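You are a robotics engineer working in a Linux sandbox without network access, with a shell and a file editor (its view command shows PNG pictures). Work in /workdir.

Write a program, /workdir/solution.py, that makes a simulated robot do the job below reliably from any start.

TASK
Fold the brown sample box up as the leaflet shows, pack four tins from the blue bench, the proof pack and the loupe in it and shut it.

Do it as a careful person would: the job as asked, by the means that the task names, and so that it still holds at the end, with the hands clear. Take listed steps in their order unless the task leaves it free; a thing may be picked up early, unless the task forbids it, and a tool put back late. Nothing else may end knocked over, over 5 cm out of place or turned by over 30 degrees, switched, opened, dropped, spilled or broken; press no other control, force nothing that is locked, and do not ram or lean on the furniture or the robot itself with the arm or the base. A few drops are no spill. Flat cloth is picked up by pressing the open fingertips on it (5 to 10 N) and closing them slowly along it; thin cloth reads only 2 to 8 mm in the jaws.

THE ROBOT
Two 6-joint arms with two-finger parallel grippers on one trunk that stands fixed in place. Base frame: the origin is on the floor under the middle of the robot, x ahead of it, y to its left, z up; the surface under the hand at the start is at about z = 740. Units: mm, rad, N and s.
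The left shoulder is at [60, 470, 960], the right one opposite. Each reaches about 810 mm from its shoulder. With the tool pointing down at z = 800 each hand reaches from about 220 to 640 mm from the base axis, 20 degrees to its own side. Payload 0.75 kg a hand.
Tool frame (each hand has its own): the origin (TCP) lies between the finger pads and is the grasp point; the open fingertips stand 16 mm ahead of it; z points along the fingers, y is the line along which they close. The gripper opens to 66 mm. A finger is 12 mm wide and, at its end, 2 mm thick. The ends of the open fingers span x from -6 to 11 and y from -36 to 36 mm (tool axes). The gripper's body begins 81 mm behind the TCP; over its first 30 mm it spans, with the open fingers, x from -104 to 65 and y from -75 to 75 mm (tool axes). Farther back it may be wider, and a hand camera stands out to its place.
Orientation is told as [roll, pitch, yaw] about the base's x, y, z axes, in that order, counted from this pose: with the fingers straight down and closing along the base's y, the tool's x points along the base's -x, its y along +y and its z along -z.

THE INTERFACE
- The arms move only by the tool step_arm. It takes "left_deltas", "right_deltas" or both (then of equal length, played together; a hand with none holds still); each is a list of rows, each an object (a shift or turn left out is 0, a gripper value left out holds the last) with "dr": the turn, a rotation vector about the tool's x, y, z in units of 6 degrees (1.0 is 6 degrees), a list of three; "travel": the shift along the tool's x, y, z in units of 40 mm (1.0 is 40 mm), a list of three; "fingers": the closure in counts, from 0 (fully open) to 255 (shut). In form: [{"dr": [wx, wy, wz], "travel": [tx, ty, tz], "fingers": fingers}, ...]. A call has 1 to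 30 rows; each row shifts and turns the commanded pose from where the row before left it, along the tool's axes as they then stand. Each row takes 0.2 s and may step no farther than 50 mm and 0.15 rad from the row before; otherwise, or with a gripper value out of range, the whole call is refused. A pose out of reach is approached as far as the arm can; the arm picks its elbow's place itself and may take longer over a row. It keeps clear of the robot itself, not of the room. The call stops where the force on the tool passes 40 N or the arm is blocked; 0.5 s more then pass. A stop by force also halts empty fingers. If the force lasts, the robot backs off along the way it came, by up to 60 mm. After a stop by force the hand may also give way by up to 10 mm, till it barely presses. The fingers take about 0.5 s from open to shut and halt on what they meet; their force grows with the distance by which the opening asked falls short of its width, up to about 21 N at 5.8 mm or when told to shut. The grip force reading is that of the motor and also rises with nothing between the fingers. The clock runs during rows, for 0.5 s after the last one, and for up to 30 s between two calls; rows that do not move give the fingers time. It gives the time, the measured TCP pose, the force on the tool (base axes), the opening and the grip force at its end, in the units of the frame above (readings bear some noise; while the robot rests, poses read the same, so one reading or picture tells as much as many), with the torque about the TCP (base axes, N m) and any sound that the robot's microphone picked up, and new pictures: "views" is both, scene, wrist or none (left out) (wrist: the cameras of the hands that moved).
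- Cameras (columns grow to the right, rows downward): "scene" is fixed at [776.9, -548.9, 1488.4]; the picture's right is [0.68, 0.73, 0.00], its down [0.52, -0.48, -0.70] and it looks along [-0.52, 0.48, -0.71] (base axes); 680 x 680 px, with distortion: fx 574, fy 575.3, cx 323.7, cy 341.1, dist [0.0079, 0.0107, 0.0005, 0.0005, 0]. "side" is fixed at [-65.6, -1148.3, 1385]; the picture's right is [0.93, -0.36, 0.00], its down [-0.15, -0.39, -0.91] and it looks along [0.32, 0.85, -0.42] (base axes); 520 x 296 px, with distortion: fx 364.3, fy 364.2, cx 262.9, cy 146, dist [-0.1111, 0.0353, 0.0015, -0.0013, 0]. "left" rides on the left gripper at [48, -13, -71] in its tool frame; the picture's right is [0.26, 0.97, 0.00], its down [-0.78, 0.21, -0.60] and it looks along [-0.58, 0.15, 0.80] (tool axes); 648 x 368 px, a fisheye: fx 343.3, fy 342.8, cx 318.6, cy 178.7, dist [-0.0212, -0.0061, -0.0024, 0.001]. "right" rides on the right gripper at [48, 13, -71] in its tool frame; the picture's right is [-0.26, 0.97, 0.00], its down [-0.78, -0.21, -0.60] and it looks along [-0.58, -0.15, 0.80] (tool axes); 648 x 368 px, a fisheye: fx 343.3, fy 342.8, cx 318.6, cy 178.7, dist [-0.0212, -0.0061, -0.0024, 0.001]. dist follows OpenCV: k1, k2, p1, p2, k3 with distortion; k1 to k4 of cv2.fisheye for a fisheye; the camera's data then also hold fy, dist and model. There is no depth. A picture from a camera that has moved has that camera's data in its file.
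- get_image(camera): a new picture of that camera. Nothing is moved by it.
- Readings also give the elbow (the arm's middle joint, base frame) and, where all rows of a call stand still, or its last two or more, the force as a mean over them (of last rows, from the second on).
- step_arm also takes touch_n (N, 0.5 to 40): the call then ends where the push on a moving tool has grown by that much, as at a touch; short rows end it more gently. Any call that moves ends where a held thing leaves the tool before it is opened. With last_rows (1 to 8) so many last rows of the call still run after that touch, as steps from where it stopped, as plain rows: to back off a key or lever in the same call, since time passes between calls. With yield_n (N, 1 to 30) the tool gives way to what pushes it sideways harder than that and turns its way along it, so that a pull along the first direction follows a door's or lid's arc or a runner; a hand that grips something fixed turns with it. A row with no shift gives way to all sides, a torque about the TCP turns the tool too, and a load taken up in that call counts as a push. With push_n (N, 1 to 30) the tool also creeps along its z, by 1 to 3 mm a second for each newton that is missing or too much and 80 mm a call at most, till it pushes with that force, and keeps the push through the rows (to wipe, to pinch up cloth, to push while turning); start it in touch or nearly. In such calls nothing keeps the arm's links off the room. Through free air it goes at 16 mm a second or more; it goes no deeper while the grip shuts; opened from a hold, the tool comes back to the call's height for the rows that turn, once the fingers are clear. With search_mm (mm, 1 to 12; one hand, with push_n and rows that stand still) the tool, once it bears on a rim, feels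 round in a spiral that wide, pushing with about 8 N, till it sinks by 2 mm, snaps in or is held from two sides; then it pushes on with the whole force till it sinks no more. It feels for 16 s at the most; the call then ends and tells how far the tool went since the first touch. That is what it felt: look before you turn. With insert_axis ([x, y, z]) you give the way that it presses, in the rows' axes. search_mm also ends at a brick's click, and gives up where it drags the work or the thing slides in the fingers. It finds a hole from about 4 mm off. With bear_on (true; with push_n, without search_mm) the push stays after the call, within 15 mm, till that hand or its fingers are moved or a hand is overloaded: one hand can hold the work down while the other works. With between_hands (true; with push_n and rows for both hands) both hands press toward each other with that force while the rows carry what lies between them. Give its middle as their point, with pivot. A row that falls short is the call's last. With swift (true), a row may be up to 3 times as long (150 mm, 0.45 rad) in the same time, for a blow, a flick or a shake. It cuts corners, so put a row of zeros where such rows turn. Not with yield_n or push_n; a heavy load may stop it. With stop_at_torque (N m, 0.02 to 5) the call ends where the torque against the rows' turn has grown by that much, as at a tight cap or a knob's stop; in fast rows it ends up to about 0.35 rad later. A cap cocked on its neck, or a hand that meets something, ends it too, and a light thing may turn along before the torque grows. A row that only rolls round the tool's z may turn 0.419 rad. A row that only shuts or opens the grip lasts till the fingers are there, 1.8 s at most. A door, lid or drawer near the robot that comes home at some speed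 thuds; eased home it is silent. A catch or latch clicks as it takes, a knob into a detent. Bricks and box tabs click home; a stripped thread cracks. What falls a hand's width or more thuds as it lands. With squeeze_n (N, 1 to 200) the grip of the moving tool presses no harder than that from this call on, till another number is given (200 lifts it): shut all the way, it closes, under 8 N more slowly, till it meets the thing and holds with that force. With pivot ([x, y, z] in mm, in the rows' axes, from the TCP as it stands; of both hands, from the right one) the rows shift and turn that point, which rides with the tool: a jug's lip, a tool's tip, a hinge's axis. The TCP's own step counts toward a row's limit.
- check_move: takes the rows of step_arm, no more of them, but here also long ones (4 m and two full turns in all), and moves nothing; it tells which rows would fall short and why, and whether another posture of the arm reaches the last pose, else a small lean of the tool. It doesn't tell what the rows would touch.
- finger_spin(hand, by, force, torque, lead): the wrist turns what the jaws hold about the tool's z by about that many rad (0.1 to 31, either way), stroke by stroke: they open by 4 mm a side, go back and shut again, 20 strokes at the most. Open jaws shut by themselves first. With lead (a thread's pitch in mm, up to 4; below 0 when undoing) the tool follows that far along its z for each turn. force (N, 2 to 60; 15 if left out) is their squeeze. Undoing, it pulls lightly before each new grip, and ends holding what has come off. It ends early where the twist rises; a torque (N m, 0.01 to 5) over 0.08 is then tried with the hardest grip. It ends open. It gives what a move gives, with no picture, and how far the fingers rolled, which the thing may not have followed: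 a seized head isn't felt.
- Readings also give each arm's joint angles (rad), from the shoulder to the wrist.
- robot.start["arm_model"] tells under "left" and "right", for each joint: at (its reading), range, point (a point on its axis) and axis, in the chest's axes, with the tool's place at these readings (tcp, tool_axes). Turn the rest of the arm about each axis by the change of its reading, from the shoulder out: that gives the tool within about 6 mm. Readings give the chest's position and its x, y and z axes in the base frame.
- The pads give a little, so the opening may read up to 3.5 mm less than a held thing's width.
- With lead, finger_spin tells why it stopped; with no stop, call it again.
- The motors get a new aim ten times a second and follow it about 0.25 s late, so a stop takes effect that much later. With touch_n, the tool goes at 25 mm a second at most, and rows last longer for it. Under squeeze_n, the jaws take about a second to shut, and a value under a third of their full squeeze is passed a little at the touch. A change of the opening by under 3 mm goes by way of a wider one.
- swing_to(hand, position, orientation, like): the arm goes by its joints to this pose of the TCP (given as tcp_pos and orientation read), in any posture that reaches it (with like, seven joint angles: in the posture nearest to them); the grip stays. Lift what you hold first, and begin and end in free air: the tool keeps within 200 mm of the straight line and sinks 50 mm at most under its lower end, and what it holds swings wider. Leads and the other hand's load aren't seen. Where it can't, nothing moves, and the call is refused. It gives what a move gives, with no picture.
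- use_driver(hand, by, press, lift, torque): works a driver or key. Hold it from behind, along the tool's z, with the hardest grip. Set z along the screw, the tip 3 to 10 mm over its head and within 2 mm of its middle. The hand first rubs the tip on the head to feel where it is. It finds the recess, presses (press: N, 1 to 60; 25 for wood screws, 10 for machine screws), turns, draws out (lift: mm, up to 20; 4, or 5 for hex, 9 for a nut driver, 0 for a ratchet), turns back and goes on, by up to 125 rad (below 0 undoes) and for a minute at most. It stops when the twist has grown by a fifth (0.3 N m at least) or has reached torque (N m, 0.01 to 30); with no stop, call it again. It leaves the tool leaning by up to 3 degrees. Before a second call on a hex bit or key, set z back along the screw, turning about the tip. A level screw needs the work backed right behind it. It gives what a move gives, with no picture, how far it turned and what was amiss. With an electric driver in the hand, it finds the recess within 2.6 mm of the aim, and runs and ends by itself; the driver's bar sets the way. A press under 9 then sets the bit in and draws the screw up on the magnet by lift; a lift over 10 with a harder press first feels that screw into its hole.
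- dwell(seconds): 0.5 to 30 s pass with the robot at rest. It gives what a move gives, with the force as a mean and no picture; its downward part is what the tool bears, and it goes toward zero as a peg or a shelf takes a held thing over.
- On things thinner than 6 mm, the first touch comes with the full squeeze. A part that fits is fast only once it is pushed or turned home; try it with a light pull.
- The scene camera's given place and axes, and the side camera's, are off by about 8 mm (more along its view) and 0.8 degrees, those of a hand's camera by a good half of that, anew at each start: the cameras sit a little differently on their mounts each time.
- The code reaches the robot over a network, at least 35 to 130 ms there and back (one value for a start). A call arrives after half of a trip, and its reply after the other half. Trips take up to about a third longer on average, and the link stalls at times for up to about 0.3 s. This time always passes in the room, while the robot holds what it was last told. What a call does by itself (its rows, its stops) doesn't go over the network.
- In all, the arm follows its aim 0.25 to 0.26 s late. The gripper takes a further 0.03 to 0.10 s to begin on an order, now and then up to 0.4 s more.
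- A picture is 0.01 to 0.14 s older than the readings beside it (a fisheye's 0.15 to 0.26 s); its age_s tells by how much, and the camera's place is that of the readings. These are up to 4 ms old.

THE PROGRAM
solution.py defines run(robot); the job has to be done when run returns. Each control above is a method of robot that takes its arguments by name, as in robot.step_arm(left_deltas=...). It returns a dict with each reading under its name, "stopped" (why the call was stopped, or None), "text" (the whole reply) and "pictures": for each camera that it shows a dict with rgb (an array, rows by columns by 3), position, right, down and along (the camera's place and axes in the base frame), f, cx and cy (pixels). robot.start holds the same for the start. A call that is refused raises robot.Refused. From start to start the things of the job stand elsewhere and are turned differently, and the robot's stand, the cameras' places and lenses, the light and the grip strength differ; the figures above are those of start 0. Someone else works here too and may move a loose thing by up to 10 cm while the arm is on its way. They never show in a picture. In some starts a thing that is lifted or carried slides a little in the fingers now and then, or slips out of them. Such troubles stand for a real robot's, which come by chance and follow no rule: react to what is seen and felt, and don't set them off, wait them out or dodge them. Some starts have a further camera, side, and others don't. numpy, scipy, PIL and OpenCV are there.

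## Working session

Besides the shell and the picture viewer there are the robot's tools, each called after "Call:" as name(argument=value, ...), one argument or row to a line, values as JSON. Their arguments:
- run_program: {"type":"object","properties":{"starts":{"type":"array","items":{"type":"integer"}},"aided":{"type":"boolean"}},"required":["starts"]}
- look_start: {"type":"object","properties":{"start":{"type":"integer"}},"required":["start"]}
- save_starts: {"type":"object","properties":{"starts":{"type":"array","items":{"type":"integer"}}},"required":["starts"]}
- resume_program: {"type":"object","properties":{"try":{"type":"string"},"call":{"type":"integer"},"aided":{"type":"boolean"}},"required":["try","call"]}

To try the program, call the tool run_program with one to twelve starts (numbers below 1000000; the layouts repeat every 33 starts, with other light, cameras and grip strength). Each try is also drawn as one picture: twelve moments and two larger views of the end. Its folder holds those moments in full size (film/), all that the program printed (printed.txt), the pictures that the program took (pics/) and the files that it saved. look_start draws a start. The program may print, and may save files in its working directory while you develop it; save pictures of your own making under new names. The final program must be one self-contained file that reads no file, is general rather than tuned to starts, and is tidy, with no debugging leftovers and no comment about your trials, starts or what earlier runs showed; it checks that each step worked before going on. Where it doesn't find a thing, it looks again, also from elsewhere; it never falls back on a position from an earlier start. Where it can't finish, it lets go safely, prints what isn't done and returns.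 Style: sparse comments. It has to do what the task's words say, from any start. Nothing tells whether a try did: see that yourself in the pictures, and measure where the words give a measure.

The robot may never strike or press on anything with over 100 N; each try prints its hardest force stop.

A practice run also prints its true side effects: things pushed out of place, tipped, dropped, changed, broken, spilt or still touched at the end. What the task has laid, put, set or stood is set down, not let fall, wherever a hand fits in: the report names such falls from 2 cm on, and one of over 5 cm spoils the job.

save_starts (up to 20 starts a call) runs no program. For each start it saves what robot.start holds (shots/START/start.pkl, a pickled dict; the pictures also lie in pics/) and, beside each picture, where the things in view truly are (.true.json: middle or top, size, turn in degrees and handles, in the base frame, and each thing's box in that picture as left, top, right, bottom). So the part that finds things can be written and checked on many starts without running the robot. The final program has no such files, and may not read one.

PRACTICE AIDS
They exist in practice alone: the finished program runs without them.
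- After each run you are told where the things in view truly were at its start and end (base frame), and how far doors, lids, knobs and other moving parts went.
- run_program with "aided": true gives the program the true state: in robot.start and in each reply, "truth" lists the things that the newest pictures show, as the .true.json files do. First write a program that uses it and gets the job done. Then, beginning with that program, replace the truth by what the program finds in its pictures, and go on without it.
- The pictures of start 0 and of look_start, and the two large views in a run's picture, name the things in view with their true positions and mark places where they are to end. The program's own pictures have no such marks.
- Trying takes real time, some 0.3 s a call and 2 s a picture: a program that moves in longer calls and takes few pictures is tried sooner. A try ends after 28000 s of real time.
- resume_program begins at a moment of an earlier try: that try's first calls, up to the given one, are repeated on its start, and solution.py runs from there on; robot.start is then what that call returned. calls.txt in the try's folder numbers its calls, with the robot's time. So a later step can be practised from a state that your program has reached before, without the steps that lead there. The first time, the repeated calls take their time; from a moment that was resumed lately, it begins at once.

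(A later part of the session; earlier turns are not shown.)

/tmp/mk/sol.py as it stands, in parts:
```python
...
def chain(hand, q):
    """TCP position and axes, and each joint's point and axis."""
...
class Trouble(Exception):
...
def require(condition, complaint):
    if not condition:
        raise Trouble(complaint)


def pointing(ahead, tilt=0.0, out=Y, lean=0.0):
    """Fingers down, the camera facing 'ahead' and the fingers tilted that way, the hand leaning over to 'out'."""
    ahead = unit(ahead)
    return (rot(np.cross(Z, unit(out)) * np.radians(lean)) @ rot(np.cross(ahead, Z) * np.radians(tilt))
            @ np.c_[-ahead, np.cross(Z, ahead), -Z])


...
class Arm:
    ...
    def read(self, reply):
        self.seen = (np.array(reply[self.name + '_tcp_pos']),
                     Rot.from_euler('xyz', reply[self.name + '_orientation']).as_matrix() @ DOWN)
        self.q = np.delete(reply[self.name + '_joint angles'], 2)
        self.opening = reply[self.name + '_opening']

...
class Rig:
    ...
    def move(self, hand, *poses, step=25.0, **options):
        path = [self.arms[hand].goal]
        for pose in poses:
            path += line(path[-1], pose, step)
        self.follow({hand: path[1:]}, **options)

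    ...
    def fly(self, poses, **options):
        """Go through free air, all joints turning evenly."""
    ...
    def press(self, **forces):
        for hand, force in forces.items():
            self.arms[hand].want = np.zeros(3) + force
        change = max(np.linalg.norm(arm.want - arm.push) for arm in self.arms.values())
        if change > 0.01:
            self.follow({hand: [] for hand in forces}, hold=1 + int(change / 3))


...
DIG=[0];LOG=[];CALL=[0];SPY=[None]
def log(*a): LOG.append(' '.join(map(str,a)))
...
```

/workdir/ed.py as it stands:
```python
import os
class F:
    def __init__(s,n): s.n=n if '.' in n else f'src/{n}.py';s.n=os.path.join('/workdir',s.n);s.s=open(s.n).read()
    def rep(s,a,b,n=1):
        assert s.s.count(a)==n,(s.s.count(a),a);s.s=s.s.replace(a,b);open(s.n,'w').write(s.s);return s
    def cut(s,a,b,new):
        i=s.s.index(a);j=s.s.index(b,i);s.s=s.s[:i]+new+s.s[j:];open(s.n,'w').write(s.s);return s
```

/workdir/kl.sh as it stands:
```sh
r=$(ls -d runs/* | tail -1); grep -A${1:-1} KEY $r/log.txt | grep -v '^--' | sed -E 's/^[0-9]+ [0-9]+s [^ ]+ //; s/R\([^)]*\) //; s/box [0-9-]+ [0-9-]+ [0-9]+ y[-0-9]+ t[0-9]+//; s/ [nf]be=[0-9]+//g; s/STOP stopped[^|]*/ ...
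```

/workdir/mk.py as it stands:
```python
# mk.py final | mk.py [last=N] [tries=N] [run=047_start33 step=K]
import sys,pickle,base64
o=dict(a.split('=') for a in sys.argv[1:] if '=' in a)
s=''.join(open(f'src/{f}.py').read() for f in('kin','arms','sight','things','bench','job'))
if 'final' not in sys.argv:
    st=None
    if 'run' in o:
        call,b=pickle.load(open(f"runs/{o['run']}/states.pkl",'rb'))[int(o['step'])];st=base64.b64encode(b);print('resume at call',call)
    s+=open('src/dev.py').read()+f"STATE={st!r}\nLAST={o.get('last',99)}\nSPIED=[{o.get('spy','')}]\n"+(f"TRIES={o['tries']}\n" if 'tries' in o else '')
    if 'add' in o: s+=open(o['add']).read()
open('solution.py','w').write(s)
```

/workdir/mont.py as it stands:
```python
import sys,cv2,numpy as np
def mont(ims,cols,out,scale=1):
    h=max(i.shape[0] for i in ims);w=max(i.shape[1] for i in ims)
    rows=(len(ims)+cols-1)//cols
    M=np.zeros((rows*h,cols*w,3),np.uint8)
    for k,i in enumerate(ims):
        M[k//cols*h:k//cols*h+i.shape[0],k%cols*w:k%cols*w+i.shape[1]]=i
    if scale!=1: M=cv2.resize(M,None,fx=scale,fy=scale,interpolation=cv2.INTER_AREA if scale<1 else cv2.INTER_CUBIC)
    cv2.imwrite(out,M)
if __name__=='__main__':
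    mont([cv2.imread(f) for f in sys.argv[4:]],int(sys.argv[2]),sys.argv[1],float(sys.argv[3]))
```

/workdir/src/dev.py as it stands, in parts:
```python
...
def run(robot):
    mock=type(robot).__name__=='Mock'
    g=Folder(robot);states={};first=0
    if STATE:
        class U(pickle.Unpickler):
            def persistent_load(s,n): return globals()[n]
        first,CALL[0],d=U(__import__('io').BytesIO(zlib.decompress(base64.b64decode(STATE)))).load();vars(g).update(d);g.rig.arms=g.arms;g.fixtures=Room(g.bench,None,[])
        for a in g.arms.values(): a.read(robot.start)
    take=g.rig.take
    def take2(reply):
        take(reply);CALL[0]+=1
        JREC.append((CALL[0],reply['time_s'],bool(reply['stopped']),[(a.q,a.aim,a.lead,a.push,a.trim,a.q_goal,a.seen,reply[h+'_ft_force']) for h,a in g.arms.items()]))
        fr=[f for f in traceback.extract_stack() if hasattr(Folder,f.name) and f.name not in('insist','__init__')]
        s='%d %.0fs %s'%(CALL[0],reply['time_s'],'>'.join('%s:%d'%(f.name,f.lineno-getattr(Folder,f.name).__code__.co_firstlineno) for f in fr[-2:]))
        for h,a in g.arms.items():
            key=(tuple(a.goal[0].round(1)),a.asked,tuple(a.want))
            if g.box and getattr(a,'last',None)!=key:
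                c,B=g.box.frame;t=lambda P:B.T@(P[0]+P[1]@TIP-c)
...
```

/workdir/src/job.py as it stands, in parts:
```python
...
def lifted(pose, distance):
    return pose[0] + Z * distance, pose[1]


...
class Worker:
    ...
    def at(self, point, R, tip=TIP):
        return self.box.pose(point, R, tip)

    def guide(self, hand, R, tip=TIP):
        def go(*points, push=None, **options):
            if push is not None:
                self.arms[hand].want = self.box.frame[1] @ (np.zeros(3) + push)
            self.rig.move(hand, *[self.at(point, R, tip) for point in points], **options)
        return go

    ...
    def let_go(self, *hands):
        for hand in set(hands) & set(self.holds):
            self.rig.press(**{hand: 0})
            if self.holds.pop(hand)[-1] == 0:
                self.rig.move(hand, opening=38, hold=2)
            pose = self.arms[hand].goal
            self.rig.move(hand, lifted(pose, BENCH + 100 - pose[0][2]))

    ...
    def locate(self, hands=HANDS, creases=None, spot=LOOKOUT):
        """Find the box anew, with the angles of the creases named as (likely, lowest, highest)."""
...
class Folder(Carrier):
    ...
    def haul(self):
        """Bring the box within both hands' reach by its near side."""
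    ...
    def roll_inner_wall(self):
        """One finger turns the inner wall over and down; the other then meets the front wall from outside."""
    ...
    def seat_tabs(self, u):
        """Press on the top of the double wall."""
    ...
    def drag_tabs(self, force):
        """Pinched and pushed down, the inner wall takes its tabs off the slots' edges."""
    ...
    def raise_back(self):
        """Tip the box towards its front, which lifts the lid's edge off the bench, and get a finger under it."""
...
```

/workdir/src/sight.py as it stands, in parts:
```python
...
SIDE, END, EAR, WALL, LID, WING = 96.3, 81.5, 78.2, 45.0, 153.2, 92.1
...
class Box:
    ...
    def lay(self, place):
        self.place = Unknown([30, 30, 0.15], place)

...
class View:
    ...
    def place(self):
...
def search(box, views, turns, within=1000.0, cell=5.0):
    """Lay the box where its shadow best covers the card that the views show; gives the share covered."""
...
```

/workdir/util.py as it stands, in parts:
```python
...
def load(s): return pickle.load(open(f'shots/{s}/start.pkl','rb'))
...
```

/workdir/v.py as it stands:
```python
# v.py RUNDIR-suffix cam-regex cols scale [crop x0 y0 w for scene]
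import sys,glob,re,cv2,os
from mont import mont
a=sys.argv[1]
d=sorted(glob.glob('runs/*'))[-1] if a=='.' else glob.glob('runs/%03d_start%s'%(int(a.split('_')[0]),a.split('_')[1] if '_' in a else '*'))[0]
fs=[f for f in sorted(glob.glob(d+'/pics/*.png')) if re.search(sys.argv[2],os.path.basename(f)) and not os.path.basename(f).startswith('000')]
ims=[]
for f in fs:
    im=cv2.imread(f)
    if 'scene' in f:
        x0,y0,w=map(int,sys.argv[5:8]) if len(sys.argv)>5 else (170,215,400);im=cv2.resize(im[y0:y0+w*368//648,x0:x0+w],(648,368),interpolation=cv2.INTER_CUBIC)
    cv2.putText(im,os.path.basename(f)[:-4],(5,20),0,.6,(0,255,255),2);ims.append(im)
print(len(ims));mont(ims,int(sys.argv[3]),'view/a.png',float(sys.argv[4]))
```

```bash
cd /workdir; for s in 126 107 104; do echo == $s; sed -n '/^STEP 8/,/^STEP 9/p' runs/066_start$s/log.txt | grep "LOC\|TRU" | tail -2; sed -n '/^STEP 9/,/TROUBLE\|STEP 10/p' runs/066_start$s/log.txt | cut -c1-170 | grep "(" ; done;  for s in 126 107; do sed -n '/^STEP 9/,$p' runs/066_start$s/log.txt | grep "LOC\|TRU" | head -4; done
```

```text
== 126
  LOC (366.9,4.3,-1.0) fbe=86 ffe=62 front=38 fs=71 nbe=87 nfe=60 ns=75 top=42 mis 0.027 [190, 227]
  TRU box 367 0 741 y-1 t0 fbe=87 front=36 fs=66 nbe=86 ns=68
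260 567s lock_front:4>roll_inner_wall:9 R(-0,-170,102) e(-0.9,-1.8,-2.2) F(-7,-6,2) w65.8
261 568s roll_inner_wall:10>jaws:7 R(-0,-170,57) e(-1.4,-1.6,-1.4) F(1,1,4) w65.8
262 573s roll_inner_wall:11>jaws:7 R(-0,-89,51) e(1.0,0.9,1.4) F(-4,-6,7) w65.5
263 574s roll_inner_wall:13>jaws:7 R(-0,-86,44) e(0.9,-1.1,-1.0) F(-4,-5,7) w65.8
264 580s roll_inner_wall:18>jaws:7 R(-0,-68,9) e(-4.6,-0.0,-5.6) F(-1,-1,6) w27.3
265 581s roll_inner_wall:20>jaws:7 L(-2,64,7) e(4.8,0.6,-0.3) F(-2,1,14) w37.7 R(-0,-77,9) e(-4.9,2.6,-3.2) F(7,12,-7) w12.5
266 587s lock_front:4>roll_inner_wall:21 R(-0,-77,9) e(-4.4,0.8,-2.7) F(2,5,-6) w8.4
267 589s lock_front:4>roll_inner_wall:25 R(-0,-77,9) e(-4.8,0.9,-2.5) F(-4,-5,1) w16.5
268 590s lock_front:4>roll_inner_wall:26 R(-0,-77,9) e(-4.8,1.1,-2.4) F(4,7,-8) w16.8
269 592s lock_front:5>drag_tabs:3 R(-0,-78,26) e(-4.4,2.2,-0.9) F(-2,-2,6) w16.8
270 594s lock_front:5>drag_tabs:4 R(-0,-78,26) e(-4.3,2.4,-1.3) F(2,6,9) w12.8
271 597s lock_front:5>drag_tabs:5 R(-0,-78,26) e(-4.4,2.0,-6.0) F(1,5,26) w13.3
272 599s lock_front:5>drag_tabs:6 R(-0,-78,26) e(-4.7,2.1,-6.3) F(-0,3,1) w13.0
273 600s lock_front:5>drag_tabs:7 R(-0,-78,26) e(-3.1,0.3,-6.3) F(1,3,2) w38.3
274 602s lock_front:5>drag_tabs:8 R(-0,-78,85) e(-0.5,-1.8,-2.1) F(1,2,-6) w38.0
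275 604s lock_front:6>seat_tabs:3 R(-0,-77,74) e(1.6,-1.4,-2.5) F(-2,-3,2) w0.0
276 606s lock_front:6>seat_tabs:4 R(0,-77,56) e(-0.2,-2.6,-2.2) F(1,2,4) w0.0
280 609s lock_front:6>seat_tabs:6 R(0,-77,49) e(0.1,2.1,4.4) F(0,1,8) w0.0
281 610s lock_front:6>seat_tabs:8 R(0,-77,49) e(0.1,2.3,3.6) F(-0,-1,12) w0.0
282 612s lock_front:6>seat_tabs:8 R(0,-77,49) e(0.1,3.1,1.0) F(3,5,16) w0.0
283 613s lock_front:6>seat_tabs:8 R(0,-77,49) e(0.1,3.7,-0.8) F(6,7,23) w0.0
284 615s lock_front:6>seat_tabs:10 R(0,-77,49) e(-1.3,1.8,-1.1) F(-2,-2,2) w0.0
285 616s lock_front:6>seat_tabs:11 R(0,-77,94) e(-2.1,1.6,1.2) F(1,2,-6) w0.0
286 619s lock_front:9 R(-0,-78,80) e(0.3,-1.5,-2.2) F(0,1,5) w50.2
287 621s lock_front:10>drag_tabs:3 R(-0,-78,26) e(7.1,-11.2,-1.5) F(-0,-5,10) w51.3
288 625s lock_front:10>drag_tabs:4 R(-0,-78,26) e(9.9,-14.8,-4.7) F(-4,-11,7) w17.1
289 628s lock_front:10>drag_tabs:5 R(-0,-78,26) e(10.3,-18.2,-9.2) F(-1,-8,30) w17.4
290 630s lock_front:10>drag_tabs:6 R(-0,-78,26) e(10.0,-16.4,-6.7) F(-2,-8,8) w17.7
291 632s lock_front:10>drag_tabs:7 R(-0,-78,26) e(10.6,-16.6,-5.1) F(-3,-4,1) w37.7
292 634s lock_front:10>drag_tabs:8 R(-0,-78,85) e(2.5,-1.9,-2.7) F(1,2,-6) w37.7
293 637s lock_front:11>seat_tabs:3 R(-0,-77,74) e(2.3,-1.4,-3.0) F(-5,-6,1) w0.0
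294 638s lock_front:11>seat_tabs:4 R(0,-77,56) e(0.9,-2.3,-2.1) F(1,2,4) w0.0
297 640s lock_front:11>seat_tabs:6 R(0,-77,49) e(-0.1,0.3,0.2) F(0,-0,2) w0.0
298 642s lock_front:11>seat_tabs:8 R(0,-77,49) e(-3.3,-3.3,-9.1) F(-3,-4,2) w0.0
== 107
  LOC (362.2,8.5,0.0) fbe=87 ffe=62 front=35 fs=72 nbe=87 nfe=63 ns=87 top=49 mis 0.123 [121, 112]
  TRU box 362 13 741 y0 t0 fbe=89 front=34 fs=67 nbe=86 ns=68
311 687s lock_front:4>roll_inner_wall:9 R(-0,-169,100) e(-0.5,0.7,-0.2) F(-6,-6,3) w66.0
312 689s roll_inner_wall:10>jaws:7 R(-0,-169,55) e(-0.3,1.3,-1.6) F(3,2,3) w66.0
313 694s roll_inner_wall:11>jaws:7 R(-0,-89,51) e(2.7,-0.8,2.0) F(-7,-10,5) w65.8
314 695s roll_inner_wall:13>jaws:7 R(-0,-86,44) e(2.3,-0.6,-0.8) F(-6,-7,7) w66.0
315 701s roll_inner_wall:18>jaws:7 R(-0,-68,9) e(-4.6,-0.5,-6.6) F(-6,-7,6) w27.1
316 702s roll_inner_wall:20>jaws:7 L(-0,62,7) e(3.1,-0.4,-0.6) F(-3,2,17) w38.2 R(-0,-77,9) e(-4.3,5.3,-2.1) F(11,18,-8) w19.1
317 703s lock_front:4>roll_inner_wall:21 R(-0,-77,9) e(-4.2,2.5,-2.7) F(7,13,-7) w13.0
318 705s roll_inner_wall:18>jaws:7 R(-0,-68,9) e(-1.8,-9.4,-6.7) F(-11,-16,12) w25.0
319 706s roll_inner_wall:20>jaws:7 R(-0,-77,9) e(-1.1,1.5,-3.4) F(11,17,-3) w11.5
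320 708s lock_front:4>roll_inner_wall:21 R(-0,-77,9) e(-0.7,0.4,-3.3) F(7,11,-2) w8.6
321 709s lock_front:4>roll_inner_wall:25 R(-0,-77,9) e(-0.1,-1.1,-3.3) F(8,10,-8) w15.6
322 709s lock_front:4>roll_inner_wall:26 R(-0,-77,9) e(0.1,-0.7,-2.1) F(8,10,-6) w15.6
323 711s lock_front:5>drag_tabs:3 R(-0,-78,26) e(0.5,-0.5,-0.3) F(-0,1,5) w16.2
324 713s lock_front:5>drag_tabs:4 R(-0,-78,26) e(0.0,1.7,-0.2) F(1,2,5) w11.3
325 717s lock_front:5>drag_tabs:5 R(-0,-78,26) e(-2.2,2.1,-10.5) F(8,14,19) w12.4
326 720s lock_front:5>drag_tabs:6 R(-0,-78,26) e(-4.3,-0.9,-10.4) F(6,10,-0) w10.0
327 721s lock_front:5>drag_tabs:7 R(-0,-78,26) e(-1.0,-4.2,-10.4) F(5,6,-3) w38.3
328 722s lock_front:5>drag_tabs:8 R(-0,-78,85) e(1.3,-3.0,-2.4) F(-1,0,-8) w37.9
329 725s lock_front:6>seat_tabs:3 R(-0,-77,74) e(2.3,0.8,-0.6) F(2,0,4) w0.0
330 727s lock_front:6>seat_tabs:4 R(-0,-77,56) e(0.3,-1.5,-1.6) F(-1,-2,3) w0.0
334 730s lock_front:6>seat_tabs:6 R(-0,-77,49) e(-0.3,2.1,3.8) F(-1,1,8) w0.0
335 731s lock_front:6>seat_tabs:8 R(-0,-77,49) e(-0.2,3.3,1.6) F(5,7,12) w0.0
336 733s lock_front:6>seat_tabs:8 R(-0,-77,49) e(-0.7,3.0,0.5) F(6,8,16) w0.0
337 734s lock_front:6>seat_tabs:8 R(-0,-77,49) e(-0.6,3.6,-0.7) F(6,9,22) w0.0
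338 736s lock_front:6>seat_tabs:10 R(-0,-77,49) e(-2.6,-0.1,-0.8) F(1,1,4) w0.0
339 737s lock_front:6>seat_tabs:11 R(-0,-77,94) e(-1.4,-0.1,-0.8) F(0,-0,-7) w0.0
340 740s lock_front:9 R(-0,-78,80) e(1.1,0.0,-2.3) F(1,2,3) w50.4
341 743s lock_front:10>drag_tabs:3 R(-0,-78,26) e(6.5,-11.2,-0.9) F(-2,-7,10) w52.3
342 747s lock_front:10>drag_tabs:4 R(-0,-78,26) e(2.1,-3.6,-3.6) F(2,2,4) w0.0
343 750s lock_front:10>drag_tabs:5 R(-0,-78,26) e(-3.3,-9.5,-20.3) F(5,6,18) w0.0
344 752s lock_front:10>drag_tabs:6 R(-0,-78,26) e(-3.5,-9.8,-18.2) F(0,0,-6) w0.0
345 754s lock_front:10>drag_tabs:7 R(-0,-78,26) e(-4.2,-6.9,-17.0) F(6,7,-5) w38.0
346 755s lock_front:10>drag_tabs:8 R(-0,-78,85) e(2.8,-0.2,-3.9) F(0,0,-6) w38.0
347 758s lock_front:11>seat_tabs:3 R(-0,-77,74) e(1.7,0.7,-1.2) F(2,2,4) w0.0
348 759s lock_front:11>seat_tabs:4 R(-0,-77,56) e(0.5,-0.2,-3.7) F(0,0,4) w0.0
351 762s lock_front:11>seat_tabs:6 R(-0,-77,49) e(0.7,1.4,1.3) F(2,2,3) w0.0
352 763s lock_front:11>seat_tabs:8 R(-0,-77,49) e(-2.5,-2.9,-8.7) F(-1,-1,2) w0.0
== 104
  LOC (365.8,5.6,-0.7) fbe=87 ffe=62 front=34 fs=83 nbe=87 nfe=61 ns=69 top=49 mis 0.066 [207, 215]
  TRU box 367 4 741 y0 t0 back=3 fbe=87 front=36 fs=67 nbe=86 ns=68
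235 527s lock_front:4>roll_inner_wall:9 R(-0,-170,100) e(0.5,-1.4,-0.9) F(-6,-4,2) w65.8
236 529s roll_inner_wall:10>jaws:7 R(-0,-170,55) e(1.2,-1.8,-2.3) F(2,1,5) w65.8
237 534s roll_inner_wall:11>jaws:7 R(-0,-89,51) e(2.2,-2.1,-1.1) F(-7,-9,6) w65.8
238 535s roll_inner_wall:13>jaws:7 R(-0,-86,44) e(2.1,-1.5,-2.0) F(-5,-6,8) w66.0
239 540s roll_inner_wall:18>jaws:7 R(-0,-68,9) e(-2.4,-3.2,-6.6) F(-3,-6,10) w27.4
240 542s roll_inner_wall:20>jaws:7 L(-2,61,7) e(7.4,-1.6,0.7) F(-0,-1,15) w37.9 R(-0,-77,9) e(-2.2,0.4,-5.5) F(9,14,-6) w14.2
241 543s lock_front:4>roll_inner_wall:21 R(-0,-77,9) e(-1.4,-1.9,-5.8) F(5,7,-6) w8.4
242 545s lock_front:4>roll_inner_wall:25 R(-0,-77,9) e(-1.7,-2.3,-5.6) F(-4,-4,0) w16.3
243 546s lock_front:4>roll_inner_wall:26 R(-0,-77,9) e(-0.8,-2.5,-5.4) F(4,4,-6) w16.3
244 548s lock_front:5>drag_tabs:3 R(-0,-78,26) e(0.4,-1.8,-5.0) F(2,2,4) w16.3
245 550s lock_front:5>drag_tabs:4 R(-0,-78,26) e(-0.4,-1.4,-5.4) F(-0,1,4) w8.4
246 553s lock_front:5>drag_tabs:5 R(-0,-78,26) e(-1.2,-1.6,-10.5) F(1,3,23) w8.6 HEARD click, click
247 556s lock_front:5>drag_tabs:6 R(-0,-78,26) e(-1.5,-1.6,-10.6) F(2,3,-3) w8.6
248 557s lock_front:5>drag_tabs:7 R(-0,-78,26) e(-1.9,-2.1,-10.4) F(-4,-5,-0) w37.7
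249 558s lock_front:5>drag_tabs:8 R(-0,-78,85) e(0.4,-1.4,-3.4) F(0,1,-7) w37.7
250 561s lock_front:6>seat_tabs:3 R(0,-77,74) e(1.0,-0.1,-3.4) F(1,2,3) w0.0
251 562s lock_front:6>seat_tabs:4 R(-0,-77,56) e(-0.9,-2.8,-5.5) F(-1,-3,3) w0.0
254 565s lock_front:6>seat_tabs:6 R(-0,-77,49) e(0.4,1.6,2.7) F(1,2,4) w0.0
255 566s lock_front:6>seat_tabs:8 R(-0,-77,49) e(-0.6,0.5,-1.0) F(2,2,10) w0.0
256 568s lock_front:6>seat_tabs:8 R(-0,-77,49) e(-0.4,0.6,-1.7) F(0,1,17) w0.0
257 569s lock_front:6>seat_tabs:8 R(-0,-77,49) e(-0.5,0.5,-2.4) F(-3,-4,23) w0.0
258 571s lock_front:6>seat_tabs:10 R(-0,-77,49) e(-0.6,0.6,-2.3) F(8,9,4) w0.0
259 572s lock_front:6>seat_tabs:11 R(-0,-77,94) e(-0.7,0.5,1.3) F(0,0,-6) w0.0
260 575s locate:2>look:2 R(-2,-295,219) e(1.6,-0.5,0.1) F(10,5,0) w66.0
  LOC (366.6,3.5,-0.4) fbe=87 ffe=90 front=98 fs=89 inner=90 nbe=87 nfe=90 ns=89 top=90 mis 0.066 [251, 257]
  LOC (369.2,17.9,1.1) fbe=87 ffe=90 front=13 fs=86 inner=22 nbe=87 nfe=90 ns=86 top=87 mis 0.009 [194, 206, 243]
  TRU box 370 13 741 y1 t0 inner=62 nbe=86 top=49
  LOC (366.7,7.1,0.7) fbe=87 ffe=90 front=12 fs=85 inner=22 nbe=87 nfe=90 ns=86 top=87 mis 0.009 [207, 216, 244]
  TRU box 367 2 742 y0 t0 inner=62 nfe=57 top=49
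  LOC (362.2,13.0,1.0) fbe=87 ffe=90 front=10 fs=88 inner=89 nbe=87 nfe=90 ns=90 top=90 mis 0.093 [135, 215, 130]
  TRU box 364 17 741 y1 t0 fbe=89 nbe=86 top=79
  LOC (362.1,13.1,1.0) fbe=87 ffe=90 front=10 fs=89 inner=89 nbe=87 nfe=90 ns=90 top=96 mis 0.093 [149, 201, 123]
  TRU box 364 17 741 y1 t0 fbe=89 inner=105 top=79
```

```bash
cd /workdir && cat > exp/l9.py <<'E'
import re,glob,sys
for f in sorted(glob.glob(f'runs/{sys.argv[1]}*/log.txt')):
    t=open(f).read()
    if 'STEP 9' not in t: continue
    t=t[t.index('STEP 9'):];t=t[:t.find('STEP 10')];o=[]
    for l in t.split('\n'):
        m=re.search(r'(\w+):(\d+) .*R\(([-\d]+),([-\d]+),([-\d]+)\) e\(([-\d.]+),([-\d.]+),([-\d.]+)\) F\(([-\d]+),([-\d]+),([-\d]+)\) w([\d.]+)',l)
        if m:
            z=float(m[5])+float(m[8]);w=float(m[12])
            if 2<w<15.4: o.append('z%.0f w%.1f%s'%(z,w,' F'+m[11] if int(m[11])>15 else ''))
        if 'HEARD' in l: o.append(('S' if 'seat' in l else '')+'C'*l.count('click'))
        if 'TROUBLE' in l: o.append('T!')
    print(f[5:17],'|'.join(o)[:230])
E
python3 exp/l9.py 06
```

```text
060_start105 z6 w12.6
061_start108 z8 w13.3|z8 w8.2|z24 w8.6|z24 w8.6 F16|z24 w8.6|SCC
061_start109 z5 w13.8|z4 w8.1|z20 w8.5|z19 w8.5|z20 w8.5|SCC
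061_start110 z4 w10.7|z4 w8.2|z20 w8.4|z20 w8.4 F16|z21 w8.4|T!|z23 w9.2|z14 w8.8 F20|CC|z14 w8.7
061_start113 z5 w14.0|z4 w8.0|z22 w8.6|z20 w8.6|z21 w8.6|CC
061_start114 z6 w12.4|z6 w8.1|z24 w8.7|z24 w8.7|CC|z24 w8.7
061_start116 z7 w8.7|z7 w8.4|z24 w8.7|z23 w8.7 F16|z23 w8.7|SCC
061_start117 z7 w13.2|z6 w8.2|z26 w8.6|z24 w8.9|CC|z24 w8.9
061_start120 z6 w13.3|z6 w8.6|z20 w8.6|z19 w8.6|z19 w8.6|T!|z22 w8.6|z17 w8.8 F22|CC|z18 w8.6
061_start122 z6 w10.1|z6 w8.4|z24 w8.6|z23 w8.9|z24 w8.6|SCC
062_start118 z5 w11.1|z5 w8.2|z22 w8.5|z21 w8.5 F28|z21 w8.5|SCC
062_start119 T!|z30 w2.2|z23 w2.6|z5 w2.2|z8 w2.6|T!|z40 w14.1|z182 w14.1|z26 w2.2|z7 w10.6|T!|z8 w13.8|z182 w14.1|z7 w10.6|T!|z8 w13.8|z182 w14.1|z6 w10.2|T!
062_start124 z8 w11.0|z8 w8.2|z25 w8.6|CC|z17 w8.8 F19|z17 w8.6
062_start128 z5 w8.6|z23 w9.8|z14 w9.8 F21|z14 w8.7|z20 w9.5|z13 w8.8 F20|CC|z12 w8.8
063_start119 z5 w11.5|z5 w8.6|z24 w9.3|z7 w9.0|CC|z8 w9.0
064_start119 T!
065_start129 z6 w12.8|z5 w8.2|z24 w8.5|z21 w8.6 F25|CC|z21 w8.6
065_start130 z5 w11.4|z4 w8.4|z21 w8.7|z10 w8.7 F17|CC|z10 w8.7
065_start131 z5 w8.2|z23 w9.2|z14 w9.0 F19|CC|z14 w8.8
066_start104 z4 w14.2|z3 w8.4|z21 w8.4|z16 w8.6 F23|CC|z15 w8.6
066_start107 z6 w13.0|z6 w11.5|z6 w8.6|z26 w11.3|z16 w12.4 F19|z16 w10.0|T!|z37 w14.0|z181 w14.0|T!|T!|T!|T!
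066_start111 z6 w14.8|z5 w8.3|z23 w8.6|z16 w8.8 F24|CC|z15 w8.6
066_start112 z4 w11.4|z5 w8.1|CC|z23 w8.7|z15 w8.7 F19|z16 w8.7
066_start121 z7 w8.3|z25 w8.5|z16 w8.8 F20|CC|z17 w8.6
066_start125 z4 w14.1|z4 w8.0|z23 w8.7|z20 w8.7 F25|CC|z20 w8.7
066_start126 z6 w12.5|z6 w8.4|z25 w12.8|z20 w13.3 F26|z20 w13.0|T!|z38 w13.9|z182 w13.9|z7 w10.7|T!|z7 w13.9|z184 w13.9|T!|T!|T!
066_start132 z7 w15.2|z6 w8.2|z24 w8.6|z19 w9.0 F24|CC|z20 w8.6
```

```bash
cd /workdir && python3 - <<'E'
from ed import F
j=F('job')
j.cut("    def drag_tabs(self, force):","    def raise_back(self):",'''    def drag_tabs(self):
        """Pinched and drawn down, the inner wall takes its tabs into the slots."""
        go = self.guide('right', pointing(X))
        for height, squeeze in ((20, 14), (16, 11), (22, 11), (14, 9)):
            if self.rig.clicks < 2:
                go([0, -EAR, height + 7], [0, -EAR, height], step=8, hold=1)
                go(opening=0, hold=4)
                if self.arms['right'].opening < 11:
                    go(hold=2, squeeze_n=squeeze)
                    go(push=-24 * Z, hold=13)
                    self.rig.press(right=0)
                go(opening=15, hold=2, squeeze_n=200)
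        go(opening=38, hold=2)
        go([0, -EAR, 85], step=15)
        require(self.rig.clicks, 'its tabs do not click into their slots')

    def lock_front(self):
        self.haul()
        self.let_go('right')
        if self.box['front'] <= 80 or self.box['top'] + self.box['inner'] < 150:
            self.roll_inner_wall()
        else:
            self.rig.fly({'right': self.at([0, -EAR, 80], pointing(X))}, opening=50)
        self.drag_tabs()
        for u in (0, -50, 50):
            if u == 0 or self.rig.clicks < 2:
                self.seat_tabs(u)
        self.locate(['right'], {'front': (90, 0, 96)})
        require(self.box['front'] > 80, 'it springs open again')

''')
j.rep("self.rig.heard = ''","self.rig.clicks = 0")
a=F('arms')
a.rep("self.reply, self.heard = robot.start, ''","self.reply, self.clicks = robot.start, 0")
a.rep("self.heard += str(reply.get('heard') or '')","self.clicks += str(reply.get('heard')).count('click')")
E
for s in 127; do echo == $s; grep "THINGS\|CAL" runs/066_start$s/log.txt | head -3; sed -n '/^STEP 2/,/STEP 3/p' runs/066_start$s/log.txt | cut -c1-150 | grep "(\|TRU\|TROU" | grep -v "retreat\|look:2\|pin:[46]\|let_go:[12]" | head -75; done
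```

```text
== 127
  THINGS t(508,400)0.88 l(358,443)0.87 t(356,341)0.87 t(356,-220)0.86 t(580,-289)0.73 p(506,-223)0.71 PACKED 
  CAL (0.1,-0.2,-0.3,0.9,-1.0,4.0) (1.1,-0.1,-0.4,-3.1,-0.1,-1.9) edge 302.0 box (496.1,31.1,-13.7) box 497 35 741 y-13 t0 
  THINGS t(508,400)0.88 l(358,443)0.87 t(332,376)0.87 t(356,-256)0.86 t(580,-289)0.73 p(506,-223)0.71 PACKED 
53 126s hold_down:7>pin:5 L(-0,16,84) e(-4.2,1.4,-5.6) F(-13,8,4) w65.6
54 128s hold_down:7>pin:7 L(0,16,15) e(-4.4,1.8,-5.1) F(-13,8,6) w65.6
57 131s hold_down:7>pin:9 L(0,16,7) e(1.2,-0.3,1.6) F(-14,8,6) w65.6
58 133s hold_down:7>pin:10 L(0,16,7) e(3.7,-1.1,-0.0) F(4,-1,21) w65.6
59 136s slide:4>pinch_ear:4 R(119,-93,63) e(-0.7,-2.9,-5.1) F(-17,-8,4) w53.7
60 137s slide:4>pinch_ear:6 R(119,-93,13) e(-1.5,-2.8,-5.6) F(-15,-7,5) w53.7
64 142s slide:4>pinch_ear:9 R(119,-93,5) e(-2.8,0.4,-0.7) F(-19,-10,10) w54.0
65 146s slide:4>pinch_ear:10 R(119,-93,5) e(1.1,0.3,-1.1) F(10,3,3) w38.9
66 147s slide:4>pinch_ear:12 R(119,-93,4) e(0.0,-1.2,0.4) F(19,10,-4) w38.9
68 150s slide:4>pinch_ear:14 R(119,-93,4) e(-0.0,-1.4,0.3) F(5,1,-7) w38.1
70 153s stand_by:1>let_go:6 L(0,16,87) e(2.1,-0.3,2.5) F(6,-4,-7) w65.6
71 156s slide:5>stand_by:2 L(-194,219,219) e(1.9,0.6,-1.3) F(9,-6,0) w65.6
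72 158s raise_side:16>slide:6 R(81,-104,8) e(0.2,1.9,1.3) F(18,9,-8) w38.1
73 159s raise_side:16>slide:10 R(119,-93,4) e(-1.5,1.4,0.7) F(-15,-8,5) w38.1
74 162s hold_down:7>pin:5 L(0,16,84) e(-2.3,1.7,-4.5) F(-8,7,4) w65.6
75 164s hold_down:7>pin:7 L(0,16,15) e(-3.0,2.1,-4.3) F(-7,7,6) w65.6
79 168s hold_down:7>pin:9 L(0,16,7) e(-0.1,-0.1,0.8) F(-8,6,6) w65.6
80 170s hold_down:7>pin:10 L(0,16,7) e(3.8,-0.6,0.1) F(-4,4,26) w65.6
81 171s raise_side:16>slide:13 R(119,-93,4) e(0.1,-0.6,0.5) F(-14,-8,5) w48.3
82 173s raise_side:16>slide:14 R(119,-93,63) e(-3.4,-4.1,-56.2) F(-4,-2,1) w48.3 STOP stopped in row 6 (right hand): the force on the tool passed its 
  TROUBLE stopped in row 6 (right hand): the force on the tool passed its limit at 40 N (the readings are from after the stop); the commanded pose is 
  LOC (382.4,-103.6,-15.2) ns=8 mis 0.049 [114, 110, 193]
  TRU box 382 -101 751 y-15 t4 
92 195s hold_down:7>pin:5 L(-0,16,84) e(-3.5,-0.3,-2.1) F(-10,12,4) w65.6
93 196s hold_down:7>pin:7 L(0,16,15) e(-2.3,-1.5,0.2) F(-10,11,8) w65.3
97 200s hold_down:7>pin:9 L(0,16,7) e(2.7,-2.6,6.3) F(-10,10,9) w65.1
98 202s hold_down:7>pin:10 L(0,16,7) e(3.7,-2.2,4.1) F(-4,3,26) w65.3
99 204s slide:4>pinch_ear:4 R(119,-93,63) e(-0.4,-0.8,1.1) F(-9,-3,4) w54.0
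100 206s slide:4>pinch_ear:6 R(119,-93,13) e(2.1,1.1,9.0) F(-10,-6,19) w52.7
104 210s slide:4>pinch_ear:9 R(119,-93,5) e(4.8,2.8,15.7) F(-10,-6,33) w52.9
105 218s slide:4>pinch_ear:10 R(119,-93,5) e(18.3,0.1,15.7) F(9,-0,27) w16.2
106 220s slide:4>pinch_ear:12 R(119,-93,4) e(17.0,-0.6,16.9) F(14,1,15) w16.2
108 222s slide:4>pinch_ear:14 R(119,-93,4) e(16.4,-1.8,17.5) F(2,-1,16) w12.2
109 224s slide:4>pinch_ear:17 R(119,-93,23) e(3.4,-6.6,-2.4) F(3,0,-6) w17.0
110 225s slide:4>pinch_ear:6 R(119,-93,13) e(5.6,-1.3,8.4) F(-11,-7,21) w53.2
114 229s slide:4>pinch_ear:9 R(119,-93,5) e(8.4,3.3,16.9) F(-2,-1,2) w52.4 STOP stopped in row 4 (right hand): the force on the tool passed its limit 
  TROUBLE stopped in row 4 (right hand): the force on the tool passed its limit at 40 N (the readings are from after the stop); the commanded pose is 
  LOC (382.4,-104.8,-17.0)  mis 0.049 [104, 133, 195]
  TRU box 381 -102 746 y-17 t3 front=9 fs=11
124 250s hold_down:7>pin:5 L(-0,16,84) e(-2.2,-0.4,-3.4) F(-10,12,4) w65.6
125 252s hold_down:7>pin:7 L(0,16,15) e(-0.3,-1.8,-2.5) F(-12,12,5) w65.6
127 254s hold_down:7>pin:9 L(0,16,7) e(0.2,1.1,2.5) F(-10,12,7) w65.6
128 255s hold_down:7>pin:10 L(0,16,7) e(1.3,0.6,-0.6) F(1,-1,22) w65.6
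129 258s slide:4>pinch_ear:4 R(119,-93,63) e(-0.3,-0.4,-1.3) F(-10,-2,2) w54.0
130 259s slide:4>pinch_ear:6 R(119,-93,13) e(0.4,-0.7,-0.0) F(0,-0,4) w54.0
131 261s slide:4>pinch_ear:9 R(119,-93,5) e(1.4,0.5,4.7) F(-6,-5,18) w54.5
132 268s slide:4>pinch_ear:10 R(119,-93,5) e(-1.6,4.3,3.7) F(-3,-1,14) w42.4
133 270s slide:4>pinch_ear:12 R(119,-93,4) e(0.1,4.2,6.2) F(6,3,3) w38.1
135 273s slide:4>pinch_ear:14 R(119,-93,4) e(7.4,1.1,10.8) F(5,-0,4) w15.9
136 274s slide:4>pinch_ear:17 R(119,-93,23) e(1.6,-2.0,-1.5) F(-2,-0,-7) w20.5
137 275s slide:4>pinch_ear:6 R(119,-93,13) e(-1.2,0.2,-0.9) F(-8,-4,3) w54.3
139 278s slide:4>pinch_ear:9 R(119,-93,5) e(1.9,0.5,3.1) F(-13,-5,14) w55.1
140 285s slide:4>pinch_ear:10 R(119,-93,5) e(-0.6,4.2,1.1) F(-7,-1,9) w35.6
141 287s slide:4>pinch_ear:12 R(119,-93,4) e(-1.0,3.8,3.5) F(9,6,0) w35.6
143 289s slide:4>pinch_ear:14 R(119,-93,4) e(4.0,3.7,10.6) F(1,0,4) w18.6
144 291s slide:4>pinch_ear:17 R(119,-93,23) e(1.7,-1.5,-0.5) F(-2,0,-6) w22.4
145 292s slide:4>pinch_ear:6 R(119,-93,13) e(1.4,-1.4,-0.1) F(3,1,4) w54.3
147 294s slide:4>pinch_ear:9 R(119,-93,5) e(0.1,-0.5,3.6) F(-11,-7,18) w55.1
148 301s slide:4>pinch_ear:10 R(119,-93,5) e(-3.2,4.0,2.8) F(-6,-2,16) w39.7
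149 303s slide:4>pinch_ear:12 R(119,-93,4) e(-1.7,3.9,3.0) F(4,2,4) w36.2
151 305s slide:4>pinch_ear:14 R(119,-93,4) e(4.6,-0.1,5.3) F(5,1,0) w0.0
152 307s slide:4>pinch_ear:17 R(119,-93,23) e(-0.1,0.3,-0.1) F(-1,0,-6) w4.1
153 308s slide:4>pinch_ear:6 R(119,-93,13) e(-1.6,2.2,0.3) F(-9,-4,4) w54.0
156 312s slide:4>pinch_ear:9 R(119,-93,5) e(-0.5,-1.7,0.5) F(-5,-3,12) w54.3
157 319s slide:4>pinch_ear:10 R(119,-93,5) e(-5.5,1.4,0.1) F(-6,-4,16) w30.8
158 320s slide:4>pinch_ear:12 R(119,-93,4) e(-2.2,2.1,3.0) F(2,2,4) w23.5
160 323s slide:4>pinch_ear:14 R(119,-93,4) e(0.3,0.7,3.3) F(4,2,-2) w0.0
161 324s slide:4>pinch_ear:17 R(119,-93,23) e(-1.3,-2.0,-1.9) F(-2,1,-6) w4.1
  TROUBLE the ear is not in the jaws
  LOC (377.0,-99.7,-19.8)  mis 0.038 [104, 137, 202]
  TRU box 376 -97 744 y-20 t1 front=9 fs=6 top=2
171 345s hold_down:7>pin:5 L(0,16,84) e(-0.4,-0.1,-1.9) F(-11,11,4) w65.6
172 347s hold_down:7>pin:7 L(0,16,15) e(-0.9,-0.1,-3.1) F(-11,12,6) w65.6
176 350s hold_down:7>pin:9 L(0,16,7) e(0.6,0.7,1.1) F(-9,11,7) w65.6
177 352s hold_down:7>pin:10 L(0,16,7) e(2.3,0.2,-0.7) F(2,-2,22) w65.6
```

```bash
cd /workdir && for f in runs/06[1256]*/log.txt; do grep -E "slide:1[3-6] [LR]" $f | sed -E 's/^[0-9]+ [0-9]+s [^ ]+ //; s/STOP stopped in (row [0-9]+).*/STOP \1/' | tr '\n' ' ' | cut -c1-260; echo " ${f:5:12}"; done
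```

```text
R(119,-92,2) e(1.5,-2.0,-2.6) F(14,11,0) w48.2 R(119,-92,61) e(2.8,-2.3,0.4) F(1,-1,-7) w48.2 
 061_start108
L(119,92,2) e(0.9,1.2,0.1) F(-5,4,0) w48.2 L(119,92,61) e(1.6,2.1,0.6) F(1,-0,-6) w48.2 
 061_start109
L(119,92,2) e(1.6,3.1,-0.8) F(-3,2,1) w48.1 L(119,92,61) e(3.0,2.8,0.9) F(3,-2,-6) w48.1 
 061_start110
R(119,-92,2) e(1.8,-2.3,-0.3) F(-13,-8,3) w48.2 R(119,-92,61) e(1.6,-2.8,-0.4) F(2,1,-6) w48.2 
 061_start113
L(119,92,2) e(2.7,1.0,0.6) F(7,-4,0) w48.0 L(119,92,61) e(3.3,0.3,6.1) F(6,-4,-6) w48.0 
 061_start114
R(119,-92,2) e(1.4,-1.9,-0.6) F(2,0,-0) w48.3 R(119,-92,61) e(1.0,-2.4,-1.7) F(2,2,-8) w48.3 
 061_start116
L(119,93,4) e(4.5,1.1,1.7) F(-11,7,3) w48.2 L(119,93,63) e(5.6,1.5,3.6) F(5,-4,-7) w48.2 L(119,92,4) e(2.1,1.7,-0.0) F(-8,7,4) w48.2 L(119,92,63) e(3.2,1.9,-0.8) F(2,-2,-7) w48.2 
 061_start117
 061_start118
R(119,-92,2) e(2.2,0.7,0.6) F(-11,-8,4) w48.1 R(119,-92,61) e(3.0,0.2,0.6) F(7,4,-6) w48.1 
 061_start120
R(119,-92,2) e(1.9,0.1,-1.3) F(-11,-8,3) w48.5 R(119,-92,61) e(2.4,-1.0,-49.4) F(2,2,2) w48.2 STOP row 4 
 061_start122
L(119,92,2) e(1.6,2.5,-0.0) F(-14,10,3) w48.2 L(119,92,61) e(1.2,2.0,1.5) F(1,-1,-7) w48.2 
 062_start118
R(119,-92,3) e(1.4,0.0,1.3) F(-11,-7,2) w48.3 R(119,-92,62) e(1.0,-0.6,1.3) F(1,2,-7) w48.3 
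 062_start119
 062_start121
R(119,-92,2) e(3.7,-2.2,0.3) F(-4,-5,4) w48.2 R(119,-92,61) e(2.3,-4.4,-54.8) F(7,5,0) w48.2 STOP row 4 
 062_start124
L(119,92,3) e(2.3,-2.3,3.9) F(-17,10,3) w48.1 L(119,92,62) e(3.9,-1.1,5.1) F(2,-1,-6) w48.1 L(119,92,3) e(2.5,3.0,0.2) F(-17,11,4) w48.1 L(119,92,62) e(3.4,2.9,0.5) F(4,-3,-6) w48.1 L(119,92,3) e(2.7,1.8,-1.0) F(6,-4,1) w48.1 L(119,92,62) e(3.4,2.4,1.4) F(7,-5
 062_start126
R(119,-92,2) e(3.0,-1.8,-0.3) F(-12,-9,2) w48.2 R(119,-92,61) e(3.1,-2.6,0.7) F(0,0,-7) w48.4 
 062_start128
R(119,-92,2) e(1.1,1.1,0.3) F(3,3,-0) w48.2 R(119,-92,61) e(2.4,0.0,-1.6) F(4,1,-7) w48.1 
 065_start129
R(-119,-92,2) e(2.6,0.7,3.2) F(4,5,-5) w48.3 R(-119,-92,61) e(3.0,1.2,1.4) F(-0,-1,-7) w48.3 R(-119,-92,2) e(0.4,1.1,1.1) F(3,5,-6) w48.0 R(-119,-92,61) e(1.1,1.0,0.4) F(2,3,-6) w48.0 R(119,-92,2) e(1.9,-4.8,-1.5) F(-10,-7,2) w48.3 R(119,-92,61) e(2.9,-3.5,0.5
 065_start130
L(119,92,2) e(1.3,-0.0,0.1) F(3,-3,0) w48.2 L(119,92,61) e(-0.1,1.2,-1.1) F(1,-1,-6) w48.2 
 065_start131
R(119,-92,2) e(1.8,-1.2,-0.1) F(-8,-5,-1) w48.2 R(119,-92,61) e(2.0,-0.5,1.6) F(2,1,-7) w48.2 
 066_start104
L(119,92,3) e(1.6,2.4,-1.2) F(-13,9,3) w48.4 L(119,92,62) e(1.0,1.4,0.2) F(9,-6,-5) w48.4 
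 066_start107
L(119,92,2) e(2.2,1.2,-2.7) F(-16,10,4) w48.1 L(119,92,61) e(3.0,1.7,-1.3) F(2,-0,-6) w48.1 
 066_start111
R(-119,-92,2) e(-0.5,1.1,2.1) F(2,4,-4) w48.0 R(-119,-92,61) e(1.0,1.2,-0.6) F(0,0,-8) w48.3 R(119,-92,2) e(1.4,-3.7,-0.3) F(-16,-11,4) w48.3 R(119,-92,61) e(4.0,-4.0,-0.9) F(2,2,-7) w48.3 
 066_start112
R(119,-92,2) e(3.6,0.5,-0.3) F(2,1,4) w48.6 R(119,-92,61) e(2.2,-1.3,-2.0) F(3,2,-6) w48.3 
 066_start121
L(119,93,4) e(0.6,0.8,-1.2) F(-1,0,0) w48.3 L(119,93,63) e(2.0,1.0,0.6) F(3,-2,-8) w48.3 R(119,-92,3) e(2.3,2.1,2.7) F(-17,-9,3) w47.9 R(119,-92,62) e(3.5,-0.2,4.2) F(2,2,-6) w47.9 L(119,93,4) e(-0.9,0.1,1.4) F(-9,4,1) w48.3 L(119,93,63) e(2.5,-0.3,3.2) F(2,-2
 066_start125
L(119,92,3) e(0.7,1.8,0.3) F(-17,10,3) w48.1 L(119,92,62) e(2.1,2.5,0.8) F(3,-3,-7) w48.1 
 066_start126
R(119,-93,4) e(0.1,-0.6,0.5) F(-14,-8,5) w48.3 R(119,-93,63) e(-3.4,-4.1,-56.2) F(-4,-2,1) w48.3 STOP row 6 
 066_start127
R(119,-92,2) e(1.0,-1.5,-0.5) F(-16,-13,4) w48.0 R(119,-92,61) e(0.8,-1.3,-1.7) F(-0,-0,-6) w48.4 L(119,92,2) e(2.1,-1.0,0.2) F(-0,0,3) w48.0 L(119,92,61) e(2.8,-0.4,-0.9) F(1,-2,-8) w48.4 
 066_start132
```

```bash
cd /workdir && python3 - <<'E'
from ed import F
m=F('mk.py')
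m.rep("    if 'add' in o:","""    AT=None
    if 'at' in o:
        J=[j for j in pickle.load(open(f"runs/{o.get('jrun',o['run'])}/jrec.pkl",'rb')) if j[0]==int(o['at'])][0];AT=base64.b64encode(pickle.dumps(J));print('resume at',J[0])
    s+=f"AT={AT!r}\\n"
    if 'add' in o:""")
d=F('dev')
d.rep("    take=g.rig.take\n","""        if AT:
            J=pickle.loads(base64.b64decode(AT));CALL[0]=J[0]
            for a,j in zip(g.arms.values(),J[3]):
                _,a.aim,a.lead,a.push,a.trim,a.q_goal=j[:6];a.want=a.push;p,R=chain(a.name,a.q_goal)[:2];a.goal=p-a.trim,R;a.asked=a.opening;a.stale=False
    take=g.rig.take
""")
E
cat > exp/r2.py <<'E'
def raise_side(self,s):
    SPY[0]='both';DIG[0]=1
    arm=self.arms['right'];arm.asked=0;p0=arm.goal
    self.box.lay(self.box.place.value)
    log('KEY open');self.rig.move('right',opening=48,hold=2)
    for z in (3,6,9,12,16):
        log('KEY',z);self.rig.move('right',lifted(p0,z),step=3,hold=2)
    raise Trouble('end')
Folder.raise_side=raise_side
E
python3 mk.py run=066_start127 step=2 at=80 last=3 tries=1 add=exp/r2.py
```

```text
resume at call 52
resume at 80
```

Call:
resume_program(
  try="066_start127",
  call=80,
  aided=true,
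)

```text
start 127: the program ran to its end; ended at 179 s after 6 calls; force stops 0; side effects: ink box is still touched; picture: runs/067_start127/film.png
truly, at the start (base frame, mm): brown sample box middle [497.0, 35.0, 741.0], turned -13.0 degrees; tin middle [355.0, 345.0, 749.0], turned 75.0 degrees; brown sample box inside top [498.0, 36.0, 743.0], turned -13.0 degrees; tin middle [358.0, -219.0, 749.0], turned -2.0 degrees; tin middle [582.0, -286.0, 749.0], turned 20.0 degrees; tin middle [507.0, 405.0, 749.0], turned -74.0 degrees; proof pack middle [508.0, -221.0, 749.0], turned -85.0 degrees; loupe middle [357.0, 448.0, 749.0], turned 31.0 degrees; brown sample box left front ear middle [357.0, -42.0, 741.0], turned to -0.0 degrees (shut 90.0, open 0.0); brown sample box inner wall middle [461.0, -117.0, 741.0], turned to 0.0 degrees (shut 90.0, open 0.0); brown sample box wall top middle [467.0, -92.0, 741.0], turned to -0.0 degrees (shut 90.0, open 0.0); brown sample box front wall middle [473.0, -67.0, 741.0], turned to -0.0 degrees (shut 90.0, open 0.0); brown sample box left back ear middle [406.0, 163.0, 741.0], turned to 0.0 degrees (shut 90.0, open 0.0); brown sample box left side middle [382.0, 62.0, 741.0], turned to 0.0 degrees (shut 90.0, open 0.0); brown sample box left lid wing middle [439.0, 260.0, 741.0], turned to 0.0 degrees (shut 90.0, open 0.0); brown sample box back wall middle [522.0, 136.0, 741.0], turned to -0.0 degrees (shut 90.0, open 0.0)
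truly, at the end (base frame, mm): brown sample box middle [429.0, 9.0, 741.0], turned -1.0 degrees; tin middle [328.0, 380.0, 749.0], turned 74.0 degrees; brown sample box inside top [429.0, 11.0, 743.0], turned -1.0 degrees; tin middle [355.0, -254.0, 749.0], turned -2.0 degrees; tin middle [582.0, -286.0, 749.0], turned 20.0 degrees; tin middle [507.0, 405.0, 749.0], turned -74.0 degrees; proof pack middle [508.0, -221.0, 749.0], turned -85.0 degrees; loupe middle [357.0, 448.0, 749.0], turned 31.0 degrees; brown sample box right front ear middle [546.0, -100.0, 742.0], turned to 0.2 degrees (shut 90.0, open 0.0); brown sample box back wall middle [431.0, 113.0, 741.0], turned to 0.1 degrees (shut 90.0, open 0.0); brown sample box right side middle [548.0, 7.0, 742.0], turned to 0.5 degrees (shut 90.0, open 0.0); brown sample box left side middle [310.0, 11.0, 742.0], turned to 0.2 degrees (shut 90.0, open 0.0); brown sample box front wall middle [427.0, -95.0, 742.0], turned to 0.6 degrees (shut 90.0, open 0.0); brown sample box wall top middle [426.0, -121.0, 742.0], turned to 0.0 degrees (shut 90.0, open 0.0); brown sample box inner wall middle [426.0, -146.0, 742.0], turned to -0.0 degrees (shut 90.0, open 0.0); brown sample box right back ear middle [550.0, 110.0, 742.0], turned to 0.1 degrees (shut 90.0, open 0.0)
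truly, parts that move: brown sample box left front ear turns from 90 (shut) to 0 (open) degrees: -0 at the start, -0 to -0 on the way, 0 at the end; brown sample box inner wall turns from 90 (shut) to 0 (open) degrees: 0 at the start, 0 to 0 on the way, -0 at the end; brown sample box wall top turns from 90 (shut) to 0 (open) degrees: -0 at the start, -0 to -0 on the way, 0 at the end; brown sample box front wall turns from 90 (shut) to 0 (open) degrees: -0 at the start, -0 to 2.7 on the way, 0.6 at the end; brown sample box left back ear turns from 90 (shut) to 0 (open) degrees: 0 at the start, 0 to 0.1 on the way, 0.1 at the end; brown sample box left side turns from 90 (shut) to 0 (open) degrees: 0 at the start, 0 to 0.2 on the way, 0.2 at the end; brown sample box left lid wing turns from 90 (shut) to 0 (open) degrees: 0 at the start, 0 to 0 on the way, 0 at the end; brown sample box back wall turns from 90 (shut) to 0 (open) degrees: -0 at the start, -0.2 to 0.1 on the way, 0.1 at the end
Could not raise the near side: end
FAILED 2 raise the near side
```

```bash
cd /workdir && sh kl.sh; python3 v.py . right 3 1
```

```text
 open L(-60,-26,7) e(4.4,0.5,-0.1) F(-2,2,25) w65.6 e(0.4,-0.5,0.5) F(-15,-8,5) w48.3 |   
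 3 e(-0.1,-0.5,-1.4) F(12,7,-10) w47.8 |  ffe=3.9 front=2.7 
 6 e(0.4,-0.4,-3.8) F(20,11,-11) w48.1 |  ffe=5.5 front=2.7 
 9 e(0.7,0.2,3.6) F(16,8,-6) w48.3 |   
 12 e(0.4,-0.1,1.9) F(16,8,-8) w48.3 |   
 16 e(0.4,0.1,1.4) F(15,8,-7) w48.3 |   
6
```

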